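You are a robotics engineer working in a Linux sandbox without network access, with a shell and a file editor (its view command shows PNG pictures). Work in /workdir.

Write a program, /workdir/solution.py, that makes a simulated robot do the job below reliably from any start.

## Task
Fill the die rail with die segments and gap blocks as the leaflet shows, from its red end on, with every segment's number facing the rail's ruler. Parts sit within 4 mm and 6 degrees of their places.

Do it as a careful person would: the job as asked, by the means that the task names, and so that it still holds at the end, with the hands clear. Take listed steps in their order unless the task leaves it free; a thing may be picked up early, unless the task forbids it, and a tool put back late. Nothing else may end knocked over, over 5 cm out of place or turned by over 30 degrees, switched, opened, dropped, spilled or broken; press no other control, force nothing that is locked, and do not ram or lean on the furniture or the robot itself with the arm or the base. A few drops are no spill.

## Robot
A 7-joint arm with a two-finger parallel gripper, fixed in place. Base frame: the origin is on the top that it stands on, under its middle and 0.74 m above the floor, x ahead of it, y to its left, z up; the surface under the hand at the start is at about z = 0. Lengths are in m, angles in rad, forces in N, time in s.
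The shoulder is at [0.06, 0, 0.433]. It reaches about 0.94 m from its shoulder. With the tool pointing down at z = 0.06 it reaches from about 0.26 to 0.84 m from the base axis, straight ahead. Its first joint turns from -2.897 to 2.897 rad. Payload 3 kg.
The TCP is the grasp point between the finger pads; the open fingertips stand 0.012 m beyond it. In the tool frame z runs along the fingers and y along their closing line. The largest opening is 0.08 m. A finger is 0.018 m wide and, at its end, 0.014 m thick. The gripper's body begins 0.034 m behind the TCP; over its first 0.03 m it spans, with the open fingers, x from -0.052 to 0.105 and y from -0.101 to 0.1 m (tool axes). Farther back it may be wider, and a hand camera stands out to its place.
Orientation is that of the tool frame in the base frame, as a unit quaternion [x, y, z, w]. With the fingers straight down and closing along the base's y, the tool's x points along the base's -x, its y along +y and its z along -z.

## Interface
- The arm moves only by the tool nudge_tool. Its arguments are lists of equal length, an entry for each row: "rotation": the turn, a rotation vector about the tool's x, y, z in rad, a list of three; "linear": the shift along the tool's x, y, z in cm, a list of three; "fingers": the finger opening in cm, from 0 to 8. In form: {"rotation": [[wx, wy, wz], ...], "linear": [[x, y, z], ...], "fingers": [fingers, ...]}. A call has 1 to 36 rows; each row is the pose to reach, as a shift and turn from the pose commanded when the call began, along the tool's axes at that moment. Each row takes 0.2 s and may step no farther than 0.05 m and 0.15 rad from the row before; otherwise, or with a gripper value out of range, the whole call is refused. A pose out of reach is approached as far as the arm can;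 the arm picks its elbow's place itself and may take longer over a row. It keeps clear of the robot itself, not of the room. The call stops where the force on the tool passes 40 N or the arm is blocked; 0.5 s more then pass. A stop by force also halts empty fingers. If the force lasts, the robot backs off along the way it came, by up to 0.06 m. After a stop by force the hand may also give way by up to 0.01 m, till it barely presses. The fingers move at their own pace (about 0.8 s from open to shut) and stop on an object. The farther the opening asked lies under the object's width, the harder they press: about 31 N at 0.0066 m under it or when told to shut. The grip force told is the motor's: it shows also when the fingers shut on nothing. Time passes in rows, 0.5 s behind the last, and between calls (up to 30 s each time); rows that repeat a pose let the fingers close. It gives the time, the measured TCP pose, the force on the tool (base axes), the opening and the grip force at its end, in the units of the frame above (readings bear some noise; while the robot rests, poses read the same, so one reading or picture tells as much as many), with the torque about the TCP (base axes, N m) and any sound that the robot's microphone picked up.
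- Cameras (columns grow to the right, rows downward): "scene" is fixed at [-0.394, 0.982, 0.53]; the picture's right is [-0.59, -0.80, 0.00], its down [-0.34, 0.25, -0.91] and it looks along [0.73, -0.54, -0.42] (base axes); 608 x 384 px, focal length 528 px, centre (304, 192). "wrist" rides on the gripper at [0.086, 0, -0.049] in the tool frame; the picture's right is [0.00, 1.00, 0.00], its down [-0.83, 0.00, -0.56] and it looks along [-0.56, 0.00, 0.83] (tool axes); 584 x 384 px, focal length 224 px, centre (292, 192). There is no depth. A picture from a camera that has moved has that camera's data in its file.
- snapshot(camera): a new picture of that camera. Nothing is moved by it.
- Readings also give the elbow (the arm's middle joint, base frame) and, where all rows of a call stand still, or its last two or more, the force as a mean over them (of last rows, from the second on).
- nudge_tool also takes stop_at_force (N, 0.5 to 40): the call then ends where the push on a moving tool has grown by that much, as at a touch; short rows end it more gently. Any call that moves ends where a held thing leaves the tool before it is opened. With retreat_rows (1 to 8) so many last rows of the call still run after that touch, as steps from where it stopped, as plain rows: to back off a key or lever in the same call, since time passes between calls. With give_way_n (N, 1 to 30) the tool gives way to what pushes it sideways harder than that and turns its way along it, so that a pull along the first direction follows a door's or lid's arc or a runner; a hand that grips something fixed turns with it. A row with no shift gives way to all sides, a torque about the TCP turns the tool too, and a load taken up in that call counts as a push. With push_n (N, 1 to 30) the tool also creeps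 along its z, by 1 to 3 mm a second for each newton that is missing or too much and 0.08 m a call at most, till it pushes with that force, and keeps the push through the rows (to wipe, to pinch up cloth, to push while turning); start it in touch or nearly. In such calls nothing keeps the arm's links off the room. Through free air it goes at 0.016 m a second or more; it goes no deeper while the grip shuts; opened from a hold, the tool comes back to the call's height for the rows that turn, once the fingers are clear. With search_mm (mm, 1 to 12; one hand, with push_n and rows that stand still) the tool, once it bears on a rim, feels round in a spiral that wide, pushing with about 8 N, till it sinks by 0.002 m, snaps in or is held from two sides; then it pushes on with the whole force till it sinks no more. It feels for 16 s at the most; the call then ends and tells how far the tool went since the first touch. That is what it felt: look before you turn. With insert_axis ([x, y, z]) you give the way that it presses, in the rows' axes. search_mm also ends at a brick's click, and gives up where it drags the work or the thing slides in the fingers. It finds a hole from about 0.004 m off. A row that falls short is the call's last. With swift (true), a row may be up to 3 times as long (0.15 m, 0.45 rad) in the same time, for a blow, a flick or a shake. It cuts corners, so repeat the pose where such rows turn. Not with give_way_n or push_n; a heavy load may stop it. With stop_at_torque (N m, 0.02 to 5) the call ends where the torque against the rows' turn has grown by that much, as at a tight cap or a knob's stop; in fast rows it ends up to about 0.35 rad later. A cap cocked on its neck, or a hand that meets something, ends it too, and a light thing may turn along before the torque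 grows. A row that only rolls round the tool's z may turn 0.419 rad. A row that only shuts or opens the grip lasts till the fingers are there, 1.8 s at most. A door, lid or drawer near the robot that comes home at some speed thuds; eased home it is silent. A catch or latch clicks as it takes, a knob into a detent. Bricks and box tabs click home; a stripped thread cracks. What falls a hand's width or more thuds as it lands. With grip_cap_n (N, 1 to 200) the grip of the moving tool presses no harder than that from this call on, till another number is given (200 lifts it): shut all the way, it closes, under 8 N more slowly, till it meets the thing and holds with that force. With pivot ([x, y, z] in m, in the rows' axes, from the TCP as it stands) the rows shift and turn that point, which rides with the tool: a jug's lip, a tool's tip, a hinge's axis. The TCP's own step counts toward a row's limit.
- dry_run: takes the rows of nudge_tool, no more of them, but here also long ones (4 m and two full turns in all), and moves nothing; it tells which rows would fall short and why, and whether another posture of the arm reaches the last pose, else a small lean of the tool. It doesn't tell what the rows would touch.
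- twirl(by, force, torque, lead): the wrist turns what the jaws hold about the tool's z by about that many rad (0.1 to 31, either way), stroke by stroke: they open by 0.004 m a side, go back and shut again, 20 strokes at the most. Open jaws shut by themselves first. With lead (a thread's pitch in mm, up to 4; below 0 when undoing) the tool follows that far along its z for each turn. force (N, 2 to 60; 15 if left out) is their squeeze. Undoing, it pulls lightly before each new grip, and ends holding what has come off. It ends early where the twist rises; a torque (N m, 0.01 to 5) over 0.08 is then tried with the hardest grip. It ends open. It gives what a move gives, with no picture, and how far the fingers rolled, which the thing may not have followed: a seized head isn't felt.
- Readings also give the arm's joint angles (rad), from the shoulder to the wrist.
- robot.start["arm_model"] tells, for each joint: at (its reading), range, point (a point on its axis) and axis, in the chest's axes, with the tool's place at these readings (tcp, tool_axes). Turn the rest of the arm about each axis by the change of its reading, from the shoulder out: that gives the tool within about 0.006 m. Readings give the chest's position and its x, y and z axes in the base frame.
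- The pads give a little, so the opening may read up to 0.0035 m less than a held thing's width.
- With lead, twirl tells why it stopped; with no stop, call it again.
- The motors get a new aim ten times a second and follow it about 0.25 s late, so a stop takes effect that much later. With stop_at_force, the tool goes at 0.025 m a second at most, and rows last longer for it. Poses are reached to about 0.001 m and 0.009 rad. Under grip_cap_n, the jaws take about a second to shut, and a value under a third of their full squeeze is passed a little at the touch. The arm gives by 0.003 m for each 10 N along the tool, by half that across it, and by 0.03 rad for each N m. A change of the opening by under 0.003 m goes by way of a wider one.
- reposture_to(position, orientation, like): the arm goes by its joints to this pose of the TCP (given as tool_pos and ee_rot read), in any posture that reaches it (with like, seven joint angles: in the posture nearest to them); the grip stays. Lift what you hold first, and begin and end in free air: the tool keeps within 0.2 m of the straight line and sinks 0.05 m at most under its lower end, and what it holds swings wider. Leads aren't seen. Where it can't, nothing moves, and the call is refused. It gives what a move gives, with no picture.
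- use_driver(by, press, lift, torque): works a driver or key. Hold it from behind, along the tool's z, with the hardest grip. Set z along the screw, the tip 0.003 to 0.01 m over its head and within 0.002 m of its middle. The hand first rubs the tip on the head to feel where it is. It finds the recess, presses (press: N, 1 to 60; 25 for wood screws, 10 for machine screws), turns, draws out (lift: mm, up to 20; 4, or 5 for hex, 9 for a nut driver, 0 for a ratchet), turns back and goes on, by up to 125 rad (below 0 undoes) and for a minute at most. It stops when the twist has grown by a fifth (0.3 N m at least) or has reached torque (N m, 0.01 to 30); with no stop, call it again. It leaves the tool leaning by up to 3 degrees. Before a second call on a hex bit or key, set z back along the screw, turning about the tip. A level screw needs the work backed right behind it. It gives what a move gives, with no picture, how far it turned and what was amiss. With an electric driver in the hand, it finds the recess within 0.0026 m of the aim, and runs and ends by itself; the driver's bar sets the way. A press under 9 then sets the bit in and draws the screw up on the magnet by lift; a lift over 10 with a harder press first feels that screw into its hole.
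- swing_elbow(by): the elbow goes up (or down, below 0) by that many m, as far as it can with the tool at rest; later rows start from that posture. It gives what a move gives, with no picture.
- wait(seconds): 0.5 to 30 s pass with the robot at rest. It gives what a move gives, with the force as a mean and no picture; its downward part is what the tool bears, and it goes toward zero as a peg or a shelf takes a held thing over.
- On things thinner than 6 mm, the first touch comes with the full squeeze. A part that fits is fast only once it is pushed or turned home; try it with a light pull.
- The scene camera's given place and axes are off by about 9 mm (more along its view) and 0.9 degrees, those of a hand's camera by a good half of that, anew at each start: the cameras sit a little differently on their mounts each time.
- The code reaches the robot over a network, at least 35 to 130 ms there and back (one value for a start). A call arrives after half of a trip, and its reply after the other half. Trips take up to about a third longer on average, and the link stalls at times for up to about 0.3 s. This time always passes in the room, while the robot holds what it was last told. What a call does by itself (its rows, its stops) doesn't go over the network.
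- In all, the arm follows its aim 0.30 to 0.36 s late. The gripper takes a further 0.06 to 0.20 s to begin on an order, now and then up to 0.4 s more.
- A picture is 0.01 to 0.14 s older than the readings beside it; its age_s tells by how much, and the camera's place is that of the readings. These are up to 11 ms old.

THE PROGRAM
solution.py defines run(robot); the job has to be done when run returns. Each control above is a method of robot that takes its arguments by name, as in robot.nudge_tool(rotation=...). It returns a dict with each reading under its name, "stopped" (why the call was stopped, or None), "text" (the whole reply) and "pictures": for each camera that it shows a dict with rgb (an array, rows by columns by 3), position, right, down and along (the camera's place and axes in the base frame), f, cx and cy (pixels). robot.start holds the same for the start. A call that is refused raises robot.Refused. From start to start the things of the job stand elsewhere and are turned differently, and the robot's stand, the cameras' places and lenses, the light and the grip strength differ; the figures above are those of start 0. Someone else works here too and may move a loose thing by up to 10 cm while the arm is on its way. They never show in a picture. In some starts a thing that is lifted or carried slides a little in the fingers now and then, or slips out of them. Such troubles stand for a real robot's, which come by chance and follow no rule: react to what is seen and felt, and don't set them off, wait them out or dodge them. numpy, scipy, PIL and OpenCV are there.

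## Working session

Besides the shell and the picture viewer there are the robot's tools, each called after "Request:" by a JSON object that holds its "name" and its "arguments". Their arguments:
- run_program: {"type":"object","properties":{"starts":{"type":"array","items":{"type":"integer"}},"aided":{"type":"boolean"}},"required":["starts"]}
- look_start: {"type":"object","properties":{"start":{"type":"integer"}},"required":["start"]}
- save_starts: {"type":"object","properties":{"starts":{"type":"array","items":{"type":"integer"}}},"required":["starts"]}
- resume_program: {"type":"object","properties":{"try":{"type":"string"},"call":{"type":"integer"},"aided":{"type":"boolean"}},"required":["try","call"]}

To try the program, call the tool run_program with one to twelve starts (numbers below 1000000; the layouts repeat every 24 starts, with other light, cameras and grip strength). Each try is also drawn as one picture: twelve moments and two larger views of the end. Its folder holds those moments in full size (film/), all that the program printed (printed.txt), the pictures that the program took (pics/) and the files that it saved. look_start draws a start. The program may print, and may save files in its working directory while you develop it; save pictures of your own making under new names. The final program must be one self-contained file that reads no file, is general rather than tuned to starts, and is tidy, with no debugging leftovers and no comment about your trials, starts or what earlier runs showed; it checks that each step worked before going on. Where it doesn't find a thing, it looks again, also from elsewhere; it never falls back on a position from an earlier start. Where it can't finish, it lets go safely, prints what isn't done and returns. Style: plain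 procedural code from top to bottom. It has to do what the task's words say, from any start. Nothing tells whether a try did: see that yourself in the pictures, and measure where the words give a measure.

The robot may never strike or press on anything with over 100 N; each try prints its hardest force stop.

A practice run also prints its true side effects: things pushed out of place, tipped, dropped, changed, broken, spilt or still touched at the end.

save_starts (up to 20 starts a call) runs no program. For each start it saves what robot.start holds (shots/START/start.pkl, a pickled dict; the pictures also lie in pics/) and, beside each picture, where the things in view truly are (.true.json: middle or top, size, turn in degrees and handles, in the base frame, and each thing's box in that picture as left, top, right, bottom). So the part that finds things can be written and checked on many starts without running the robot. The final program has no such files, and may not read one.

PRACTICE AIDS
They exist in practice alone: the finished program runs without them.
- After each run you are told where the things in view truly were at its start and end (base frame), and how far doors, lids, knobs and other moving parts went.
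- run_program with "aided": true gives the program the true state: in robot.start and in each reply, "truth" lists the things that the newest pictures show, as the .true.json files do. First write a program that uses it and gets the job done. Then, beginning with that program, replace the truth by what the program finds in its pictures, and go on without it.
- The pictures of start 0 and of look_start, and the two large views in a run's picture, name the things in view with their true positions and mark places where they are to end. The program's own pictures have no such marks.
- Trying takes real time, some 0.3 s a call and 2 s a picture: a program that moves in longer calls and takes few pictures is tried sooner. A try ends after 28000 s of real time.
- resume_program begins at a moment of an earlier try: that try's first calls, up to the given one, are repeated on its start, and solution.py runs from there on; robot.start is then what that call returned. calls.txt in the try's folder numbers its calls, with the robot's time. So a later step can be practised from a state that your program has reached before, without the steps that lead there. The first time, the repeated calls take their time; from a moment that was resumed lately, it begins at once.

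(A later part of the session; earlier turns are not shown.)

```bash
cd /workdir && ls . src dev && wc -l src/* && cat src/a_head.py src/b_shapes.py
```

```text
.:
__pycache__
dev
pics
runs
shots
solution.py
src
start0

dev:
a.png
b.png
ba.py
base.py
both.sh
c.png
cal0.npy
collect.py
draw.py
fit007.pkl
fit007b.pkl
grid.py
handview.py
lib.py
m0.png
m1.png
m2.png
m3.png
mk.sh
mont.py
rect.py
replay.py
shim.py
t_carve.py
t_cmd.py
t_col.py
t_conf.py
t_dims.py
t_find.py
t_fit.py
t_h.py
t_h2.py
t_h3.py
t_id.py
t_id2.py
t_ik.py
t_leaf.py
t_leaf2.py
t_lens.py
t_mos.py
t_plan.py
t_plan2.py
t_plate.py
t_plate2.py
t_r.py
t_rail.py
t_rail2.py
t_rt.py
t_show.py
t_tone.py
t_v.py
t_x.py
tones.pkl
wide.py

src:
a_head.py
b_shapes.py
c_arm.py
d_move.py
e_see.py
f_fixtures.py
g_parts.py
i_plan.py
j_work.py
  142 src/a_head.py
  115 src/b_shapes.py
  146 src/c_arm.py
  122 src/d_move.py
  204 src/e_see.py
  116 src/f_fixtures.py
  295 src/g_parts.py
  175 src/i_plan.py
  215 src/j_work.py
 1530 total
"""Fill the die rail with die segments and gap blocks as the leaflet shows.

The hand camera finds the rail, the racks, the leaflet and the parts by matching
their shapes, and is calibrated on the way. Each part is then gripped, stood up on
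a free spot if need be, measured in the fingers, lowered into the rail and slid home.

Lengths are in mm and poses are 4 x 4 matrices; the robot's units appear only where
it is called. A box is a pose with three half sizes.
"""
from functools import lru_cache
from itertools import product
from types import SimpleNamespace

import cv2
import numpy as np
from scipy.sparse.csgraph import dijkstra
from scipy.spatial.transform import Rotation
from scipy.stats import qmc

X, Y, Z = np.eye(3)


# ---------------------------------------------------------------- poses and boxes

def pose(shift=(0, 0, 0), turn=(0, 0, 0)):
    """Poses from shifts and rotation vectors in degrees; both may be stacks."""
    shift, turn = np.broadcast_arrays(np.asarray(shift, float), np.asarray(turn, float))
    out = np.zeros(shift.shape[:-1] + (4, 4))
    matrices = Rotation.from_rotvec(np.radians(turn).reshape(-1, 3)).as_matrix()
    out[..., :3, :3] = matrices.reshape(shift.shape + (3,))
    out[..., :3, 3] = shift
    out[..., 3, 3] = 1
    return out


def flat(x, y, yaw, z=0.0):
    """Poses that stand level on the table."""
    x, y, z, yaw = np.broadcast_arrays(x, y, z, yaw)
    return pose(np.stack([x, y, z], -1), yaw[..., None] * Z)


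def frame(origin, y_axis, z_axis):
    """Poses with the given z axis and, as near as it can be, the given y axis."""
    origin, y_axis, z_axis = np.broadcast_arrays(origin, y_axis, unit(z_axis))
    x_axis = unit(np.cross(y_axis, z_axis))
    out = pose(origin)
    out[..., :3, :3] = np.stack([x_axis, np.cross(z_axis, x_axis), z_axis], -1)
    return out


def inverse(at):
    return np.linalg.inv(at)


def place(at, points):
    return points @ at[..., :3, :3].swapaxes(-1, -2) + at[..., None, :3, 3]


def length(vectors):
    return np.linalg.norm(vectors, axis=-1)


def unit(vectors):
    return vectors / np.maximum(length(vectors), 1e-9)[..., None]


def turn_of(at):
    """Rotation vectors of poses, in degrees."""
    vectors = Rotation.from_matrix(at[..., :3, :3].reshape(-1, 3, 3)).as_rotvec(degrees=True)
    return vectors.reshape(at.shape[:-2] + (3,))


def heading(vector):
    return np.degrees(np.arctan2(vector[..., 1], vector[..., 0]))


def bearing(degrees):
    angle = np.radians(degrees)
    return np.stack([np.cos(angle), np.sin(angle), 0 * angle], -1)


def combinations(*axes):
    """Every combination of the values, as one array for each axis."""
    return [values.ravel() for values in np.meshgrid(*axes, indexing="ij")]


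def boxes(*spans):
    """Boxes from rows of (x0, x1, y0, y1, z0, z1)."""
    spans = np.array(spans, float).reshape(-1, 3, 2)
    return pose(spans.mean(-1)), np.abs(spans[..., 1] - spans[..., 0]) / 2


def joined(groups):
    return tuple(np.concatenate(column) for column in zip(*groups))


def moved(at, group, grow=0.0):
    return at @ group[0], group[1] + grow


def separation(first, first_half, second, second_half, enough):
    """How far pairs of boxes are apart at least; below zero where they overlap."""
    back = first[:, :3, :3].swapaxes(1, 2)
    turn = np.moveaxis(back @ second[:, :3, :3], 0, -1).copy()
    shift = np.moveaxis(back @ (second[:, :3, 3:] - first[:, :3, 3:]), 0, -1).copy()
    size, a, b = np.abs(turn), first_half.T[:, None].copy(), second_half.T[None].copy()
    apart = np.maximum((np.abs(shift) - a - (size * b).sum(1, keepdims=True)).max((0, 1)),
                       (np.abs((turn * shift).sum(0)) - b[0] - (size * a).sum(0)).max(0))
    close = apart < enough
    turn, shift, size, a, b = (values[..., close] for values in (turn, shift, size, a, b))
    one, two = [1, 2, 0], [2, 0, 1]
    edges = (np.abs(shift[two] * turn[one] - shift[one] * turn[two]) - a[one] * size[two] - a[two] * size[one]
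             - b[:, one] * size[:, two] - b[:, two] * size[:, one])
    sine = np.sqrt(np.maximum(1 - turn ** 2, 1e-9))
    apart[close] = np.maximum(apart[close], np.where(sine > 0.05, edges / sine, -np.inf).max((0, 1)))
    return apart


def clearance(movers, halves, obstacles, enough=12.0):
    """The least room between each row of boxes and the obstacles, up to enough."""
    still, still_half = obstacles
    halves = np.broadcast_to(halves, movers.shape[:2] + (3,))
    backs = np.float32(inverse(still)[:, :3]).transpose(2, 1, 0).reshape(4, -1)
    local = (np.float32(movers[..., 3]).reshape(-1, 4) @ backs).reshape(movers.shape[:2] + (3, len(still)))
    outside = (np.maximum(np.abs(local) - np.float32(still_half.T), 0) ** 2).sum(2)
    row, box, other = np.nonzero(outside < (length(halves)[..., None] + enough) ** 2)
    room = np.full(len(movers), float(enough))
    if len(row):
        apart = separation(movers[row, box], halves[row, box], still[other], still_half[other], enough)
        np.minimum.at(room, row, apart)
    return room


def ray_hits(origins, rays, at, half):
    """How many ray lengths away each ray enters the box; infinite where it misses."""
    start = (origins - at[:3, 3]) @ at[:3, :3]
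    pace = 1 / (rays @ at[:3, :3] + 1e-12)
    middle, spread = -start * pace, half * np.abs(pace)
    low, high = middle - spread, middle + spread
    enter = np.maximum(np.maximum(low[..., 0], low[..., 1]), low[..., 2])
    leave = np.minimum(np.minimum(high[..., 0], high[..., 1]), high[..., 2])
    return np.where((enter < leave) & (leave > 0), enter, np.inf)


# ---------------------------------------------------------------- shapes

# Length and label tone (see tones_of) of each kind of part. A part's x runs along its length,
# its z up from the foot of its tang, and its number faces -y.
KINDS = {"orange": (15, (-0.3, -0.12, 0.77)), "teal": (18, (-0.4, 0.08, -0.25)),
         "white": (20, (0.25, -0.19, 0.07)), "purple": (25, (-0.65, -0.67, -0.08)),
         "green": (30, (-0.55, 0.35, 0.04)), "black": (35, (-1.15, -0.15, 0.06)),
         "blue": (40, (-0.75, -0.22, -0.46)), "pink": (45, (0.07, -0.51, 0.22)),
         "red": (50, (-0.85, -0.67, 0.67)), "gap": (25, (-0.15, 0.37, 0.82))}
HALF_WIDTH, TANG = 16.0, 12.0
RAIL_ROOM, RAIL_TOP, RACK_TOP = 268.0, 35.0, 21.0
BOARD = pose((0, 0, 6), 60 * X)
BOARD_WIDTH, BOARD_HEIGHT = 420.0, 300.0
SKIN_PATCH, RIM_PITCH = 7.0, 2.5
# The turns in which a part can rest: upright, on a side, on an end, leaning or on its crest.
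RESTING = np.array([0 * X, 90 * X, -90 * X, 90 * Y, -90 * Y, 49 * X, -49 * X, 180 * X])
SIDES = unit(np.array([way for way in product(range(-3, 4), repeat=3) if max(np.abs(way)) == 3], float))


def block(y0, y1, z0, z1):
    return [(y0, z0), (y1, z0), (y1, z1), (y0, z1)]


def grooved(half_width, top, half_groove, floor):
    return [(-half_width, 0), (half_width, 0), (half_width, top), (half_groove, top),
            (half_groove, floor), (-half_groove, floor), (-half_groove, top), (-half_width, top)]


def sides_of(profile):
    """The corners, sides and outward normals of a profile (y, z) that runs anticlockwise."""
    corners = np.insert(np.array(profile, float), 0, 0, 1)
    sides = np.roll(corners, -1, 0) - corners
    return corners, sides, unit(np.cross(sides, X))


def rim_of(pitch, *prisms):
    """Points on the edges of prisms (profile, x0, x1), each with its edge's way and two faces."""
    rows = []
    for profile, start, end in prisms:
        corners, sides, normals = sides_of(profile)
        for corner, side, normal, before in zip(corners, sides, normals, np.roll(normals, 1, 0)):
            for x, way, other in ((start, (end - start) * X, before), (start, side, -X), (end, side, X)):
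                count = min(int(length(way) / pitch) + 1, 24)
                rows += [(corner + x * X + way * (k + 0.5) / count, unit(way), normal, other)
                         for k in range(count)]
    return np.array(rows)


def rail_shape():
    """The rail: x runs from the inner face of its red end, and its ruler faces -y."""
    ends = [(-20, 0), (RAIL_ROOM, RAIL_ROOM + 20)]
    return SimpleNamespace(
        rim=rim_of(4, (grooved(25.7, RAIL_TOP, 8.2, RAIL_TOP - TANG), 0, RAIL_ROOM),
                   *[(block(-26, 26, 0, 49.3), *end) for end in ends]),
        solid=boxes((0, RAIL_ROOM, -26, -7.5, 0, RAIL_TOP), (0, RAIL_ROOM, 7.5, 26, 0, RAIL_TOP),
                    (-42, RAIL_ROOM + 42, -13, 13, 0, 8), *[(*end, -26, 26, 0, 49.5) for end in ends]))


def rack_shape():
    return SimpleNamespace(
        rim=rim_of(4, (grooved(30, RACK_TOP, 7.7, RACK_TOP - TANG), -200, 200)),
        solid=boxes((-200, 200, -30, -7.5, 0, RACK_TOP), (-200, 200, 7.5, 30, 0, RACK_TOP),
                    (-200, 200, -7.5, 7.5, 0, RACK_TOP - TANG)))


def leaflet_shape():
    """The leaning board: x runs along its lower edge, and its print faces -y."""
    half, top = BOARD_WIDTH / 2, place(BOARD, BOARD_HEIGHT * Y[None])[0]
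    return SimpleNamespace(
        rim=rim_of(4, ([(0, 6), (3.5, 4), top[1:] + (3.5, -2), top[1:]], -half, half)),
        solid=joined([moved(BOARD, boxes((-half, half, 0, BOARD_HEIGHT, -5, 0))),
                      boxes((-half, half, 5, 193, 0, 6))]))


@lru_cache
def part_shape(kind):
    """A part's edges and boxes, and points spread over its skin with their normals and paints."""
    half = KINDS[kind][0] / 2
    crest = [(16, 30), (-16, 30)] if kind == "gap" else \
        [(16, 42), (13, 42), (6, 35), (-1, 42), (-5, 42), (-9, 38), (-13, 42), (-16, 42)]
    profile = [(-6.5, 0), (6.5, 0), (6.5, TANG), (16, TANG), *crest, (-16, TANG), (-6.5, TANG)]
    top = crest[0][1]
    corners, sides, normals = sides_of(profile)
    spread = qmc.Halton(2, scramble=False).random(2000)[1:]
    marks = np.concatenate([[0], np.cumsum(length(sides))])
    round_it, along = (spread[:int(2 * half * marks[-1] / SKIN_PATCH)] * (marks[-1], 2 * half)).T
    side = np.searchsorted(marks, round_it) - 1
    walls = corners[side] + unit(sides[side]) * (round_it - marks[side])[:, None] + np.outer(along - half, X)
    cap = spread[:int(32 * top / SKIN_PATCH)] * (32, top) - (16, 0)
    cap = np.array([(0, *point) for point in cap if cv2.pointPolygonTest(np.float32(profile), point, False) > 0])
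    groups = [(walls, normals[side]), (cap + half * X, 0 * cap + X), (cap - half * X, 0 * cap - X)]
    order = np.argsort(np.concatenate([np.linspace(0, 1, len(points)) for points, _ in groups]))
    skin, facing = (column[order] for column in joined(groups))
    x, y, z = skin.T
    painted = (y < -13) & (z > 16) & (facing[:, 0] == 0) | (y > 15.9) & (np.hypot(x, z - 32.5) < 5.5)
    core = boxes((-half, half, -16, 16, TANG, min(top, 35)), (-half, half, -6.5, 6.5, 0, TANG))
    rim = rim_of(RIM_PITCH, (profile, -half, half))
    rim = rim[np.argsort(spread[:len(rim), 0])]
    skin_seen, rim_seen = (np.all([np.isinf(ray_hits(points, SIDES[:, None], *box)) for box in zip(*core)], 0)
                           for points in (skin + 0.3 * facing, rim[:, 0] + 0.3 * (rim[:, 2] + rim[:, 3])))
    corners = np.concatenate([corners + half * X, corners - half * X])
    rests = pose(turn=RESTING) @ pose(-0.55 * top * Z)
    return SimpleNamespace(
        half=half, top=top, core=core, rim=rim, rim_seen=rim_seen & ((rim[:, 2:] @ SIDES.T).max(1).T > 0.12),
        solid=boxes((-half, half, -16, 16, TANG, top), (-half, half, -6.5, 6.5, 0, TANG)),
        jaws=boxes((-half, half, -16, 16, TANG, min(top, 39)), (-half, half, -16, 16, TANG, top),
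                   (-half, half, -6.5, 6.5, 0, top)), weight_at=0.55 * top * Z,
        corners=corners, rests=pose(-place(rests, corners)[..., 2].min(1, keepdims=True) * Z) @ rests,
        skin=skin, facing=facing, painted=painted | (kind == "gap"), skin_seen=skin_seen)


RAIL, RACK, LEAFLET = rail_shape(), rack_shape(), leaflet_shape()
RED_END = boxes((-22, 2, -28, 28, 0, 52))
```

```bash
cd /workdir && cat src/c_arm.py src/d_move.py
```

```text
# ---------------------------------------------------------------- the arm

SHOULDER = np.array([60.0, 0, 433])
ARM_LENGTH, WRIST_OFFSET, WRIST_BACK = 718.0, 88.0, 207.0
STAND = boxes((-200, 148, -140, 215, 68, 100), (-110, 110, -110, 110, 0, 68),
              (-100, 135, -80, 80, 100, 240), (-10, 130, -75, 75, 240, 500),
              (-205, -125, 125, 205, 100, 1500))
HAND = joined([boxes((-23, 23, -103, 103, -116, -33), (-54, -20, -24, 24, -90, -43),
                     (20, 92, -9, 9, -105, -68), (-48, 48, -48, 48, -295, -116),
                     (0, 80, -98, -20, -165, -116)),
               moved(pose((98, 0, -67), -34 * Y), boxes((-17, 17, -17, 17, -17, 17)))])
PAD_WIDTH, PAD_TOP, PAD_TIP = 9.0, -11.0, 12.0
WIDEST = 80.0


def layer(height):
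    """All that lies on the table up to a height, as one box."""
    return boxes((-2000, 2000, -2000, 2000, -200, height))


def finger_boxes(opening):
    """The boxes of both fingers in the tool frame, for one opening or a stack of them."""
    spans = [(-PAD_WIDTH, PAD_WIDTH, 0, 15.5, PAD_TOP, PAD_TIP),
             (-10, 10, 9, 22, -19, PAD_TOP), (-11, 11, 13, 29, -34, -19)]
    middles, halves = boxes(*spans)
    middles = middles[:, :3, 3] + np.asarray(opening)[..., None, None] / 2 * Y
    return pose(np.concatenate([middles, middles * (1, -1, 1)], -2)), np.tile(halves, (2, 1))


def arm_from(start):
    """The arm's joints and the boxes round its links, from the model that the robot gives."""
    model = start["arm_model"]
    chest = np.array(start["chest position"]) * 1000
    points, axes = np.array(model["point"]) * 1000 + chest, unit(np.array(model["axis"]))
    tool = frame(np.array(model["tcp"]) * 1000 + chest, *np.array(model["tool_axes"])[1:])
    forearm = frame(points[5], axes[5], axes[4])
    wrist = frame(points[5], axes[5], axes[6])
    reach = place(inverse(wrist), points[6:])[0, 0]
    links = joined([moved(frame(points[3], axes[3], axes[2]), boxes((-95, 95, -110, 110, -150, 75))),
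                    moved(forearm, boxes((-70, 70, -70, 70, -400, -150),
                                         (-62, 62, -15, 135, -230, 62))),
                    moved(wrist, boxes((min(reach, 0) - 58, max(reach, 0) + 58, -62, 58, -90, 58)))])
    low, high = np.array(model["range"]).T
    return SimpleNamespace(zero=np.array(model["at"]), points=points, axes=axes, tool=tool,
                           low=low, high=high, links=links, carriers=[2, 4, 4, 5])


def link_frames(arm, joints):
    """How each link has moved from its place in the model, for a stack of postures."""
    angle = (joints - arm.zero)[..., None, None]
    cross = np.cross(np.eye(3), arm.axes[:, None])
    steps = np.zeros(joints.shape + (4, 4))
    steps[..., :3, :3] = np.eye(3) + np.sin(angle) * cross + (1 - np.cos(angle)) * cross @ cross
    steps[..., :3, 3] = arm.points - (steps[..., :3, :3] @ arm.points[..., None])[..., 0]
    steps[..., 3, 3] = 1
    for joint in range(1, 7):
        steps[..., joint, :, :] = steps[..., joint - 1, :, :] @ steps[..., joint, :, :]
    return steps


def tool_at(arm, joints):
    return link_frames(arm, joints)[..., 6, :, :] @ arm.tool


def solve_joints(arm, targets, joints, rounds=22, tidy=0.25):
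    """Postures that reach the targets, found from the given ones, and which of them do."""
    low, high = arm.low + 0.04, arm.high - 0.04
    low[3] = 0.55
    joints = np.clip(joints, low, high)
    for count in range(rounds + 1):
        frames = link_frames(arm, joints)
        tool = frames[:, 6] @ arm.tool
        turn = targets[:, :3, :3] @ tool[:, :3, :3].swapaxes(1, 2)
        spin = turn[:, [2, 0, 1], [1, 2, 0]] - turn[:, [1, 2, 0], [2, 0, 1]]
        angle = np.arctan2(length(spin), np.einsum("nii->n", turn) - 1)
        miss = np.concatenate([(targets[:, :3, 3] - tool[:, :3, 3]) / 300, unit(spin) * angle[:, None]], 1)
        if count == rounds:
            return joints, length(miss) < 0.003
        axes = (frames[..., :3, :3] @ arm.axes[..., None])[..., 0]
        points = (frames[..., :3, :3] @ arm.points[..., None])[..., 0] + frames[..., :3, 3]
        slope = np.concatenate([np.cross(axes, tool[:, None, :3, 3] - points) / 300, axes], 2)
        wish = np.maximum(low + 0.3 - joints, 0) - np.maximum(joints - high + 0.3, 0)
        wish[:, 3] *= joints[:, 3] > 1.5
        wish[:, [2, 4]] -= joints[:, [2, 4]] * (0.25, 0.1)
        wish *= 4 * tidy * (count < rounds - 6)
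        free = np.ones_like(joints)
        for _ in range(2):
            used = slope * free[..., None]
            rest = miss - np.einsum("nji,nj->ni", used, wish)
            force = np.linalg.solve(used.swapaxes(1, 2) @ used + 3e-4 * np.eye(6), rest[..., None])
            step = (used @ force)[..., 0] + wish * free
            free = free * ~(((joints >= high) & (step > 0)) | ((joints <= low) & (step < 0)))
        step *= np.minimum(1, 0.5 / (np.abs(step).max(1, keepdims=True) + 1e-9))
        joints = np.clip(joints + step, low, high)


def strain(arm, joints):
    """How awkward postures are: the elbow swung out, or a joint near its end."""
    room = np.minimum(joints - arm.low, arm.high - joints)
    return (np.abs(joints[:, 2]) * 0.6 + np.abs(joints[:, 4]) * 0.2
            + 6 * np.maximum(0.25 - room, 0).sum(1) + 2 * np.maximum(0.9 - joints[:, 3], 0))


def in_reach(targets):
    """Which tool poses the arm is long enough for."""
    shoulder = place(inverse(targets), SHOULDER[None])[:, 0]
    return np.hypot(shoulder[:, 2] + WRIST_BACK, length(shoulder[:, :2]) - WRIST_OFFSET) < ARM_LENGTH


def postures(arm, targets):
    """The easiest elbow-up posture for each target and its strain; infinite if there is none."""
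    best, cost = np.tile(arm.zero, (len(targets), 1)), np.full(len(targets), np.inf)
    wrist = place(targets, -WRIST_BACK * Z[None])[:, 0] - SHOULDER
    side = np.radians(heading(wrist))
    stretch = np.clip((length(wrist[:, :2]) - 300) / 500, 0, 1)
    roll = side - np.radians(heading(targets[:, :3, 1]) - 90)
    roll = (roll - arm.low[6] + 0.28) % (2 * np.pi) + arm.low[6] - 0.28
    for swing in (0, 0.9, -0.9):
        todo = np.nonzero((cost > 0.8) & in_reach(targets))[0]
        if not len(todo):
            break
        seeds = np.array([0, 0.3, swing, 2.7, 0, 0.3, 0]) + np.outer(stretch[todo], (0, 1, 0, -1.7, 0, 0.8, 0))
        seeds[:, 0], seeds[:, 6] = side[todo] - swing, roll[todo]
        joints, found = solve_joints(arm, targets[todo], seeds)
        found &= (np.abs(joints[:, 2]) < 1.7) & (np.abs(joints[:, 1]) < 1.6)
        effort = np.where(found, strain(arm, joints), np.inf)
        better = effort < cost[todo]
        best[todo[better]], cost[todo[better]] = joints[better], effort[better]
    return best, cost


def hand_room(tools, opening, obstacles, load=None, enough=12.0):
    """The room round the hand, its fingers and the boxes that it holds, at each tool pose."""
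    fingers, halves = finger_boxes(opening)
    room = np.minimum(clearance(tools[:, None] @ fingers, halves, obstacles, enough),
                      clearance(tools[:, None] @ HAND[0], HAND[1], obstacles, enough))
    if load is not None:
        room = np.minimum(room, clearance(tools[:, None] @ load[0], load[1], obstacles, enough))
    return room


def arm_room(arm, joints, obstacles):
    frames = link_frames(arm, joints)[:, arm.carriers]
    return clearance(frames @ arm.links[0], arm.links[1], obstacles)


# ---------------------------------------------------------------- moving

def note(world, reply):
    """Take over the readings of a reply."""
    world.tool = pose(np.array(reply["tool_pos"]) * 1000,
                      Rotation.from_quat(reply["ee_rot"]).as_rotvec(degrees=True))
    world.joints = np.array(reply["joint angles"])
    world.gap = reply["finger_gap"] * 1000
    world.force = np.array(reply.get("mean force", reply["contact_force"]))  # DEV


def arrived(world, target, reply):
    """Whether a move ended at its target. The next one counts from there, or else from where it stopped."""
    note(world, reply)
    there = not reply["stopped"] and length(world.tool[:3, 3] - target[:3, 3]) < 6
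    world.aim = target if there else world.tool
    if not there: print('    short', length(world.tool[:3, 3] - target[:3, 3]).round(1), (reply["stopped"] or reply["text"][-200:])[:90], 'call', len(world.robot.log) - 1)  # DEV
    return there


def raised(at, height):
    return pose(np.multiply.outer(height, Z)) @ at


def glide(world, target, step=20.0, **options):
    """Move the tool straight to a pose nearby; true if it got there."""
    way = inverse(world.aim) @ target
    shift, turn = way[:3, 3], np.radians(turn_of(way))
    rows = min(int(max(length(shift) / step, length(turn) / 0.1)) + 1, 35)
    shares = np.minimum(np.arange(1, rows + 2) / rows, 1)[:, None]
    return arrived(world, target, world.robot.nudge_tool(
        rotation=(shares * turn).tolist(), linear=(shares * shift / 10).tolist(),
        fingers=[world.opening / 10] * len(shares), **options))


def set_fingers(world, opening):
    world.opening = float(opening)
    note(world, world.robot.nudge_tool(rotation=[[0, 0, 0]] * 3, linear=[[0, 0, 0]] * 3,
                                       fingers=[world.opening / 10] * 3))


def load_of(world):
    """The boxes of the part in the hand, in the tool frame."""
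    return None if world.held is None else moved(world.hold, world.held.shape.solid)


def room_at(world, joints, obstacles):
    """The room round the whole arm and its load, in each of the postures."""
    opening = world.opening if world.held is None else world.gap
    return np.minimum(hand_room(tool_at(world.arm, joints), opening, obstacles, load_of(world)),
                      arm_room(world.arm, joints, obstacles))


def way_between(first, last, step):
    return np.linspace(first, last, int(np.abs(last - first).max() / step) + 2)


def stopovers(world, goal):
    """Postures to go round obstacles by: up and back from both ends of a way, and drawn in all along it."""
    seeds, targets = [], []
    for index, joints in enumerate(np.linspace(world.joints, goal, 6)):
        tool = tool_at(world.arm, joints)
        outward = unit((tool[:3, 3] - SHOULDER) * (1, 1, 0))
        spots = SHOULDER * (1, 1, 0) + np.outer((310, 370, 460, 370), outward) + np.outer((250, 180, 170, 420), Z)
        targets += list(frame(spots, tool[:3, 1], -Z))
        if index in (0, 5):
            shifts = np.array([(40, 0), (110, 0), (240, 0), (25, -50), (60, -130)]) @ [Z, outward]
            targets += list(pose(shifts) @ tool) + list(tool @ pose(np.outer((-50, -130), Z)))
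        seeds += [joints] * (len(targets) - len(seeds))
    found, good = solve_joints(world.arm, np.array(targets), np.array(seeds))
    return found[good]


def route(world, goal):
    """The shortest clear way to a posture, as a list of postures; None if there is none."""
    obstacles = joined([world.walls, layer(world.floor)])
    nodes = np.concatenate([[world.joints, goal], stopovers(world, goal)])
    needed = np.minimum(room_at(world, nodes, obstacles) - 3, 8)
    useful = (needed > 5) | (np.arange(len(nodes)) < 2)
    nodes, needed = nodes[useful], needed[useful]
    costs = np.abs(nodes[:, None] - nodes) @ (1, 1.5, 0.6, 1.2, 0.3, 0.4, 0.2) + 0.1
    checked = set()
    while True:
        before = dijkstra(costs, indices=1, return_predecessors=True)[1]
        if before[0] < 0:
            return None
        way = [0]
        while way[-1] != 1:
            way.append(before[way[-1]])
        legs = [leg for leg in zip(way, way[1:]) if leg not in checked]
        if not legs:
            return nodes[way[1:]]
        for a, b in legs:
            checked.add((a, b))
            if room_at(world, way_between(nodes[a], nodes[b], 0.02), obstacles).min() < min(needed[[a, b]]):
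                costs[a, b] = costs[b, a] = np.inf


def travel(world, goal):
    """Go to a posture by a clear way, in short hops; true if it was reached."""
    if np.abs(goal - world.joints).max() < 0.03:
        return True
    way = route(world, goal)
    if way is None:
        print('    no route')  # DEV
        return False
    for stop in way:
        hops = int((np.abs(stop - world.joints) / (0.8, 0.5, 0.8, 0.6, 1.2, 0.9, 3)).max()) + 1
        for joints in np.linspace(world.joints, stop, hops + 1)[1:]:
            target = tool_at(world.arm, joints)
            try:
                reply = world.robot.reposture_to(
                    position=(target[:3, 3] / 1000).tolist(), like=joints.tolist(),
                    orientation=Rotation.from_matrix(target[:3, :3]).as_quat().tolist())
            except world.robot.Refused:
                print('    refused', world.robot.log[-1][2])  # DEV
                return False
            if not arrived(world, target, reply):
                return False
    return True
```

```bash
cd /workdir && cat src/e_see.py src/f_fixtures.py
```

```text
# ---------------------------------------------------------------- pictures

MAT = np.array([4.4, 0.245, -0.03], np.float32)
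HAND_ROWS = 3


def tones_of(rgb):
    """Colours as brightness, greenness and warmth, all logarithmic."""
    mixing = np.array([[0.3, -0.5, 0.5], [0.5, 1, 0], [0.2, -0.5, -0.5]], np.float32)
    return np.log(np.asarray(rgb, np.float32) + 4) @ mixing


def view_from(world, picture):
    """A picture of the hand camera, with the tone that the mat has in it."""
    given = frame(np.array(picture["position"]) * 1000, np.array(picture["down"]), np.array(picture["along"]))
    rgb = cv2.GaussianBlur(np.array(picture["rgb"], np.float32), (0, 0), 0.6)
    tones = tones_of(rgb)
    mat = (np.abs(tones[..., 1] - MAT[1]) < 0.07) & (np.abs(tones[..., 2]) < 0.17)
    if mat.mean() > 0.04:
        world.mat = np.median(tones[mat], 0)
    return SimpleNamespace(given=given, at=given @ world.mount, rgb=rgb, mat=world.mat,
                           focal=picture["f"], centre=np.array([picture["cx"], picture["cy"]]) - 0.5,
                           size=np.array(rgb.shape[1::-1]) - (0, HAND_ROWS),
                           fingers=moved(world.tool, finger_boxes(world.gap), 2))


def project(view, points):
    """The pixels and depths of points."""
    local = (points - view.at[:3, 3]) @ view.at[:3, :3]
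    depth = np.maximum(local[..., 2], 1)
    return local[..., :2] * (view.focal / depth[..., None]) + view.centre, depth


def in_frame(view, pixels, border=3):
    return ((pixels > border) & (pixels < view.size - 1 - border)).all(-1)


def sample(image, pixels):
    """The image's values at a table of pixels."""
    return cv2.remap(image, pixels.astype(np.float32), None, cv2.INTER_LINEAR, borderMode=cv2.BORDER_REPLICATE)


def tones_at(view, pixels):
    return tones_of(sample(view.rgb, pixels)) - view.mat


def unhidden(eye, points, obstacles, slack=2.0):
    """Which points can be seen from the eye."""
    rays, free = points - eye, np.ones(points.shape[:-1], bool)
    limit = 1 - slack / length(rays)
    for at, half in zip(*obstacles):
        free &= ray_hits(eye, rays, at, half) > limit
    return free


def solids(things, grow=0.0):
    return joined([moved(thing.at, thing.shape.solid, grow) for thing in things])


def visible_rim(view, thing, obstacles):
    """The thing's edge points that the view shows."""
    rim = thing.shape.rim
    points = place(thing.at, rim[:, 0])
    toward = unit(place(inverse(thing.at), view.at[None, :3, 3]) - rim[:, 0])
    shown = ((rim[:, 2:] * toward[:, None]).sum(-1).max(1) > 0.12) & in_frame(view, project(view, points)[0], 4)
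    if shown.any():
        shown[shown] = unhidden(view.at[:3, 3], points[shown], joined([obstacles, view.fingers]))
    return rim[shown]


def edge_misses(view, at, rim, reach):
    """How many pixels off the picture's edges lie from the rim, how clear they are, and how
    many pixels each rim point goes that way for a millimetre along each axis."""
    points = place(at, rim[:, 0])
    pixels, depth = project(view, points)
    across = unit(project(view, points + rim[:, 1] @ at[:3, :3].T)[0] - pixels)[:, ::-1] * (1, -1)
    steps = np.arange(-reach - 1, reach + 1.1, 0.5)
    colours = sample(view.rgb, pixels[:, None] + steps[:, None] * across[:, None])
    change = length(colours[:, 2:] - colours[:, :-2])
    before, middle, after = change[:, :-2], change[:, 1:-1], change[:, 2:]
    peaks = np.sqrt(middle) * (middle >= before) * (middle > after) * np.exp(-(steps[2:-2] / reach) ** 2)
    best = np.arange(len(rim)), peaks.argmax(1)
    between = (after - before)[best] / (4 * middle - 2 * before - 2 * after + 1e-3)[best]
    clear = np.clip((middle[best] - 4) / 16, 0, 1) * (peaks[best] > 0)
    inward = -((pixels - view.centre) * across).sum(1)
    slope = np.column_stack([across * view.focal, inward]) / depth[:, None] @ view.at[:3, :3].T
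    return steps[2:-2][best[1]] + 0.5 * np.clip(between, -1, 1), clear, points, slope


def edge_support(thing, views, obstacles):
    """The share of the thing's visible rim that has an edge on it in the pictures."""
    hits = [np.zeros(8)]
    for view in views:
        rim = visible_rim(view, thing, obstacles)
        if len(rim):
            miss, clear = edge_misses(view, thing.at, rim, 2.5)[:2]
            hits.append((np.abs(miss) < 1.2) & (clear > 0.1))
    return np.concatenate(hits).mean()


def motion_slopes(about, points, slope):
    """The pixels gone for a shift (mm) and a turn (degrees) along the axes of a pose."""
    local = slope @ about[:3, :3]
    return np.hstack([local, np.radians(np.cross(place(inverse(about), points), local))])


def fit_edges(world, things, views, obstacles, reaches, play=(5, 5, 0, 0, 0, 3), axes=None, calibrate=False):
    """Shift the things, and the camera on its mount if asked, till their edges meet the pictures'."""
    scale = np.concatenate([np.tile(play, len(things)), np.repeat((2.0, 0.3), 3) * calibrate])
    pairs = [(view, index, visible_rim(view, thing, obstacles))
             for view in views for index, thing in enumerate(things)]
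    for reach in reaches:
        pivots = [pose(thing.at[:3, 3]) @ (np.eye(4) if axes is None else pose(turn=turn_of(axes))) for thing in things]
        normal, pull = np.eye(len(scale)), np.zeros(len(scale))
        for view, index, rim in pairs:
            if len(rim):
                miss, clear, points, slope = edge_misses(view, things[index].at, rim, reach)
                rows = np.zeros((len(rim), len(scale)))
                rows[:, 6 * index:6 * index + 6] = motion_slopes(pivots[index], points, slope)
                rows[:, -6:] = -motion_slopes(view.at, points, slope)
                rows *= scale
                weight = clear / (1 + (2.5 * miss / reach) ** 2)
                normal += (rows.T * weight) @ rows
                pull += (rows.T * weight) @ miss
        steps = pose(*(np.linalg.solve(normal, pull) * scale * 1.3).reshape(-1, 2, 3).swapaxes(0, 1))
        for thing, pivot, step in zip(things, pivots, steps):
            thing.at = pivot @ step @ inverse(pivot) @ thing.at
        world.mount = world.mount @ steps[-1]
        for view in world.views:
            view.at = view.given @ world.mount


def take_picture(world):
    view = view_from(world, world.robot.snapshot(camera="wrist")["pictures"]["wrist"])
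    world.views.append(view)
    return view


def scenery(world):
    """The boxes of all that is fixed."""
    return joined([STAND] + [solids([thing]) for thing in world.fixtures])


def shows(world, view, points, within):
    """Which of the points a picture shows from above and from near enough."""
    pixels, depth = project(view, points)
    good = (depth < within) & in_frame(view, pixels, 25) & (unit(view.at[:3, 3] - points)[:, 2] > 0.5)
    if good.any():
        good[good] = unhidden(view.at[:3, 3], points[good], joined([scenery(world), view.fingers]), 40)
    return good


def views_of(world, point, within, since=0):
    """The pictures that show a point, the newest first and only one from each side."""
    views = []
    for view in world.views[since:][::-1]:
        way = unit(view.at[:3, 3] - point)
        if shows(world, view, point[None], within)[0] \
                and all(way @ unit(other.at[:3, 3] - point) < 0.98 for other in views):
            views.append(view)
    return views


def look_at(world, point, distance, earlier=(), facing=Z, slant=28.0):
    """Take a picture of a point from a side that the earlier pictures lack; true if it was taken."""
    yaw, tilt, roll = combinations(np.arange(0, 360, 30.0), (-18.0, 0, 15, 30), (-20.0, 0, 20))
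    tools = flat(0, 0, yaw) @ pose(turn=np.outer(180 + tilt, Y)) @ pose(turn=np.outer(roll, X))
    back = -tools[:, :3, :3] @ unit(world.camera[:3, 2] - 0.12 * world.camera[:3, 1])
    eyes = point + distance * back
    tools[:, :3, 3] = eyes - tools[:, :3, :3] @ world.camera[:3, 3]
    known = np.array([unit(view.at[:3, 3] - point) for view in earlier] + [-Z])
    fresh = np.degrees(np.arccos(np.clip(back @ known.T, -1, 1))).min(1)
    merit = (np.minimum(fresh, 45) / 25 - np.abs(np.degrees(np.arccos(back @ facing)) - slant) / 30
             - length(turn_of(inverse(world.tool) @ tools)) / 400 - np.abs(roll) / 150)
    obstacles = joined([world.walls, layer(world.floor)])
    usable = (fresh > 12) & (hand_room(tools, world.opening, obstacles, load_of(world)) > 11)
    usable &= unhidden(eyes, np.broadcast_to(point, eyes.shape), scenery(world), 25)
    order = [index for index in np.argsort(-merit) if usable[index]]
    for first in range(0, len(order), 20):
        batch = order[first:first + 20]
        joints, effort = postures(world.arm, tools[batch])
        for best in np.argsort(effort - merit[batch])[:4]:
            if effort[best] < 1.2 and room_at(world, joints[best:best + 1], obstacles)[0] > 11 \
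                    and travel(world, joints[best]):
                take_picture(world)
                return True
    return False


def cover(world, points, distance, count, since=0):
    """See to it that so many pictures, from a given one on, show each point from about that near."""
    tries = np.zeros(len(points), int)
    while True:
        reach = distance * 1.3 ** np.maximum(tries - count, 0)
        seen = sum((shows(world, view, points, 1.25 * reach) for view in world.views[since:]), 0 * tries)
        wanting = np.nonzero((seen < count) & (tries < count + 3))[0]
        if not len(wanting):
            return
        first = wanting[0]
        group = wanting[length(points[wanting] - points[first]) < (0.8 * distance if tries[first] < count else 1)]
        tries[first] += 1
        look_at(world, points[group].mean(0), reach[first], views_of(world, points[first], 1.25 * reach[first], since))


# ---------------------------------------------------------------- rail, racks and leaflet

CELL = 5.0
LEAFLET_TOP, PARTS_TOP = 275.0, 66.0
GREEN, WHITE, DARK, RED = range(4)
# How each fixture looks from above: a height, and patches (look, x0, x1, y0, y1) at that height.
RAIL_LOOK = 36, [(DARK, 10, 280, -15, 15), (RED, -17, -3, -15, 15), (GREEN, -20, 290, -75, -45),
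                 (GREEN, -20, 290, 45, 75)]
RACK_LOOK = 21, [(WHITE, -200, -150, -25, 25), (WHITE, -150, 150, -25, 25), (WHITE, 150, 200, -25, 25),
                 (GREEN, -200, 200, 40, 60), (GREEN, -200, 200, -60, -40),
                 (GREEN, 205, 245, -40, 40), (GREEN, -245, -205, -40, 40)]
LEAFLET_LOOK = 10, [(WHITE, -205, -150, 5, 30), (WHITE, -150, 150, 5, 25), (WHITE, 150, 205, 5, 30),
                    (GREEN, -210, -70, -30, -5), (GREEN, -70, 70, -30, -5), (GREEN, 70, 210, -30, -5),
                    (GREEN, 220, 260, -5, 20), (GREEN, -260, -220, -5, 20), (WHITE, -130, 130, 70, 110)]


def table_map(views, middle, span, height):
    """How green, white, dark and red the table looks from above."""
    steps = np.arange(-span, span + 1, CELL)
    points = middle * (1, 1, 0) + np.stack(np.meshgrid(steps, steps, [height]), -1)[:, :, 0]
    total, weights = np.zeros(points.shape[:2] + (4,)), np.zeros(points.shape[:2])
    for view in views:
        pixels, depth = project(view, points)
        bright, green, warm = np.moveaxis(tones_at(view, pixels), -1, 0)
        mat = (np.hypot(green, warm) < 0.1) & (bright < 0.6)
        red = (warm > 0.22) & (green < -0.45)
        looks = np.stack([mat, ~mat & (bright > 0.25), ~mat & ~red & (bright < 0.3), red], -1)
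        seen = in_frame(view, pixels)
        seen[seen] = unhidden(view.at[:3, 3], points[seen], view.fingers)
        weight = seen * (300 / length(points - view.at[:3, 3])) ** 4
        total += looks * weight[..., None]
        weights += weight
    return ((total + 0.3e-4) / (weights[..., None] + 1e-4)).astype(np.float32)


def find_fixtures(views, middle, shape, pattern, count=1):
    """The fixtures of one shape that the pictures show round a point; count of them at most."""
    height, patches = pattern
    looks = table_map(views, middle, 680, height)
    size, found = len(looks), []
    for yaw in range(0, 360, 3):
        turn = cv2.getRotationMatrix2D((size // 2, size // 2), yaw, 1)
        turned = cv2.split(cv2.warpAffine(looks, turn, (size, size)))
        score = np.zeros((size, size), np.float32)
        for look, x0, x1, y0, y1 in patches:
            mean = cv2.blur(turned[look], (int((x1 - x0) / CELL) | 1, int((y1 - y0) / CELL) | 1))
            shift = np.array([[1, 0, -(x0 + x1) / 2 / CELL], [0, 1, -(y0 + y1) / 2 / CELL]])
            score += np.log(cv2.warpAffine(mean, shift, (size, size)) + 0.03)
        for _ in range(count):
            _, best, _, cell = cv2.minMaxLoc(score)
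            cv2.circle(score, cell, int(120 / CELL), -99, -1)
            at = flat(middle[0], middle[1], float(yaw)) @ flat(*(np.array(cell) - size // 2) * CELL, 0.0)
            found.append((np.exp(best / len(patches)), at))
    poses = []
    for score, at in sorted(found, key=lambda entry: -entry[0]):
        if score > 0.78 and all(length(at[:3, 3] - other[:3, 3]) > 300 for other in poses):
            poses.append(at)
            print('found', round(score, 2))  # DEV
    return [SimpleNamespace(shape=shape, at=at) for at in poses[:count]]


def find_rail(world):
    """Look over the table from high up, beginning where the room's camera looks, till the rail is found."""
    scene = world.robot.start["pictures"]["scene"]
    eye, along = np.array(scene["position"]) * 1000, np.array(scene["along"])
    middle = eye + along * (100 - eye[2]) / along[2]
    glide(world, raised(world.tool, max(370 - world.tool[2, 3], 0)), 30)
    for offsets, radius in (((15, -25), 440), ((-65, 0, 50), 380), ((40, 0, -40, -90), 560)):
        for outward in bearing(heading(middle - SHOULDER) + np.array(offsets)):
            spot = SHOULDER * (1, 1, 0) + radius * outward + 360 * Z
            joints, effort = postures(world.arm, frame(spot, np.cross(Z, outward), -Z - 0.3 * outward)[None])
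            if np.isfinite(effort[0]) and travel(world, joints[0]):
                take_picture(world)
        for rail in find_fixtures(world.views, middle, RAIL, RAIL_LOOK):
            return rail
    raise RuntimeError("the rail can't be found")


def bench(world, lengthwise, crosswise, height=20.0):
    """A grid of points laid out from the middle of the rail."""
    grid = combinations(RAIL_ROOM / 2 + np.asarray(lengthwise), crosswise, height)
    return place(world.rail.at, np.column_stack(grid))


def set_walls(world):
    """Keep the arm off its stand, the leaflet and all that lies behind the leaflet."""
    back = place(inverse(world.rail.at) @ world.leaflet.at, 193 * Y[None])[0, 1]
    world.walls = joined([STAND, solids([world.leaflet], 5),
                          moved(world.rail.at, boxes((-2000, 2000, back, back + 200, 0, 2000)))])


def fit_fixtures(world, reaches):
    fit_edges(world, world.fixtures, world.views, solids(world.fixtures, -0.6), reaches, calibrate=True)
    set_walls(world)


def survey(world):
    """Find and measure the rail, the leaflet and the racks, and calibrate the camera on them."""
    world.rail = find_rail(world)
    for count, crosswise in ((2, [130]), (3, [200]), (5, [50, 280])):
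        cover(world, bench(world, np.linspace(-420, 420, 5), crosswise), 400, count)
        middle = bench(world, 0, 150)[0]
        leaflets = find_fixtures(world.views, middle, LEAFLET, LEAFLET_LOOK)
        world.racks = find_fixtures(world.views, middle, RACK, RACK_LOOK, 2)
        if leaflets and len(world.racks) == 2:
            world.leaflet, world.fixtures = leaflets[0], [world.rail] + leaflets + world.racks
            fit_fixtures(world, (12, 12, 10, 10, 8, 8, 6, 6, 4, 4, 3, 3, 2))
            if min(edge_support(thing, world.views, solids(world.fixtures, -0.6)) for thing in world.fixtures) > 0.62:
                break
    else:
        raise RuntimeError("the leaflet or a rack can't be found")
    world.floor = PARTS_TOP
    cover(world, bench(world, (-130, 0, 130), 0, RAIL_TOP), 170, 2)
    fit_fixtures(world, (4, 3, 3, 2, 2, 1.5, 1.5, 1.5))
```

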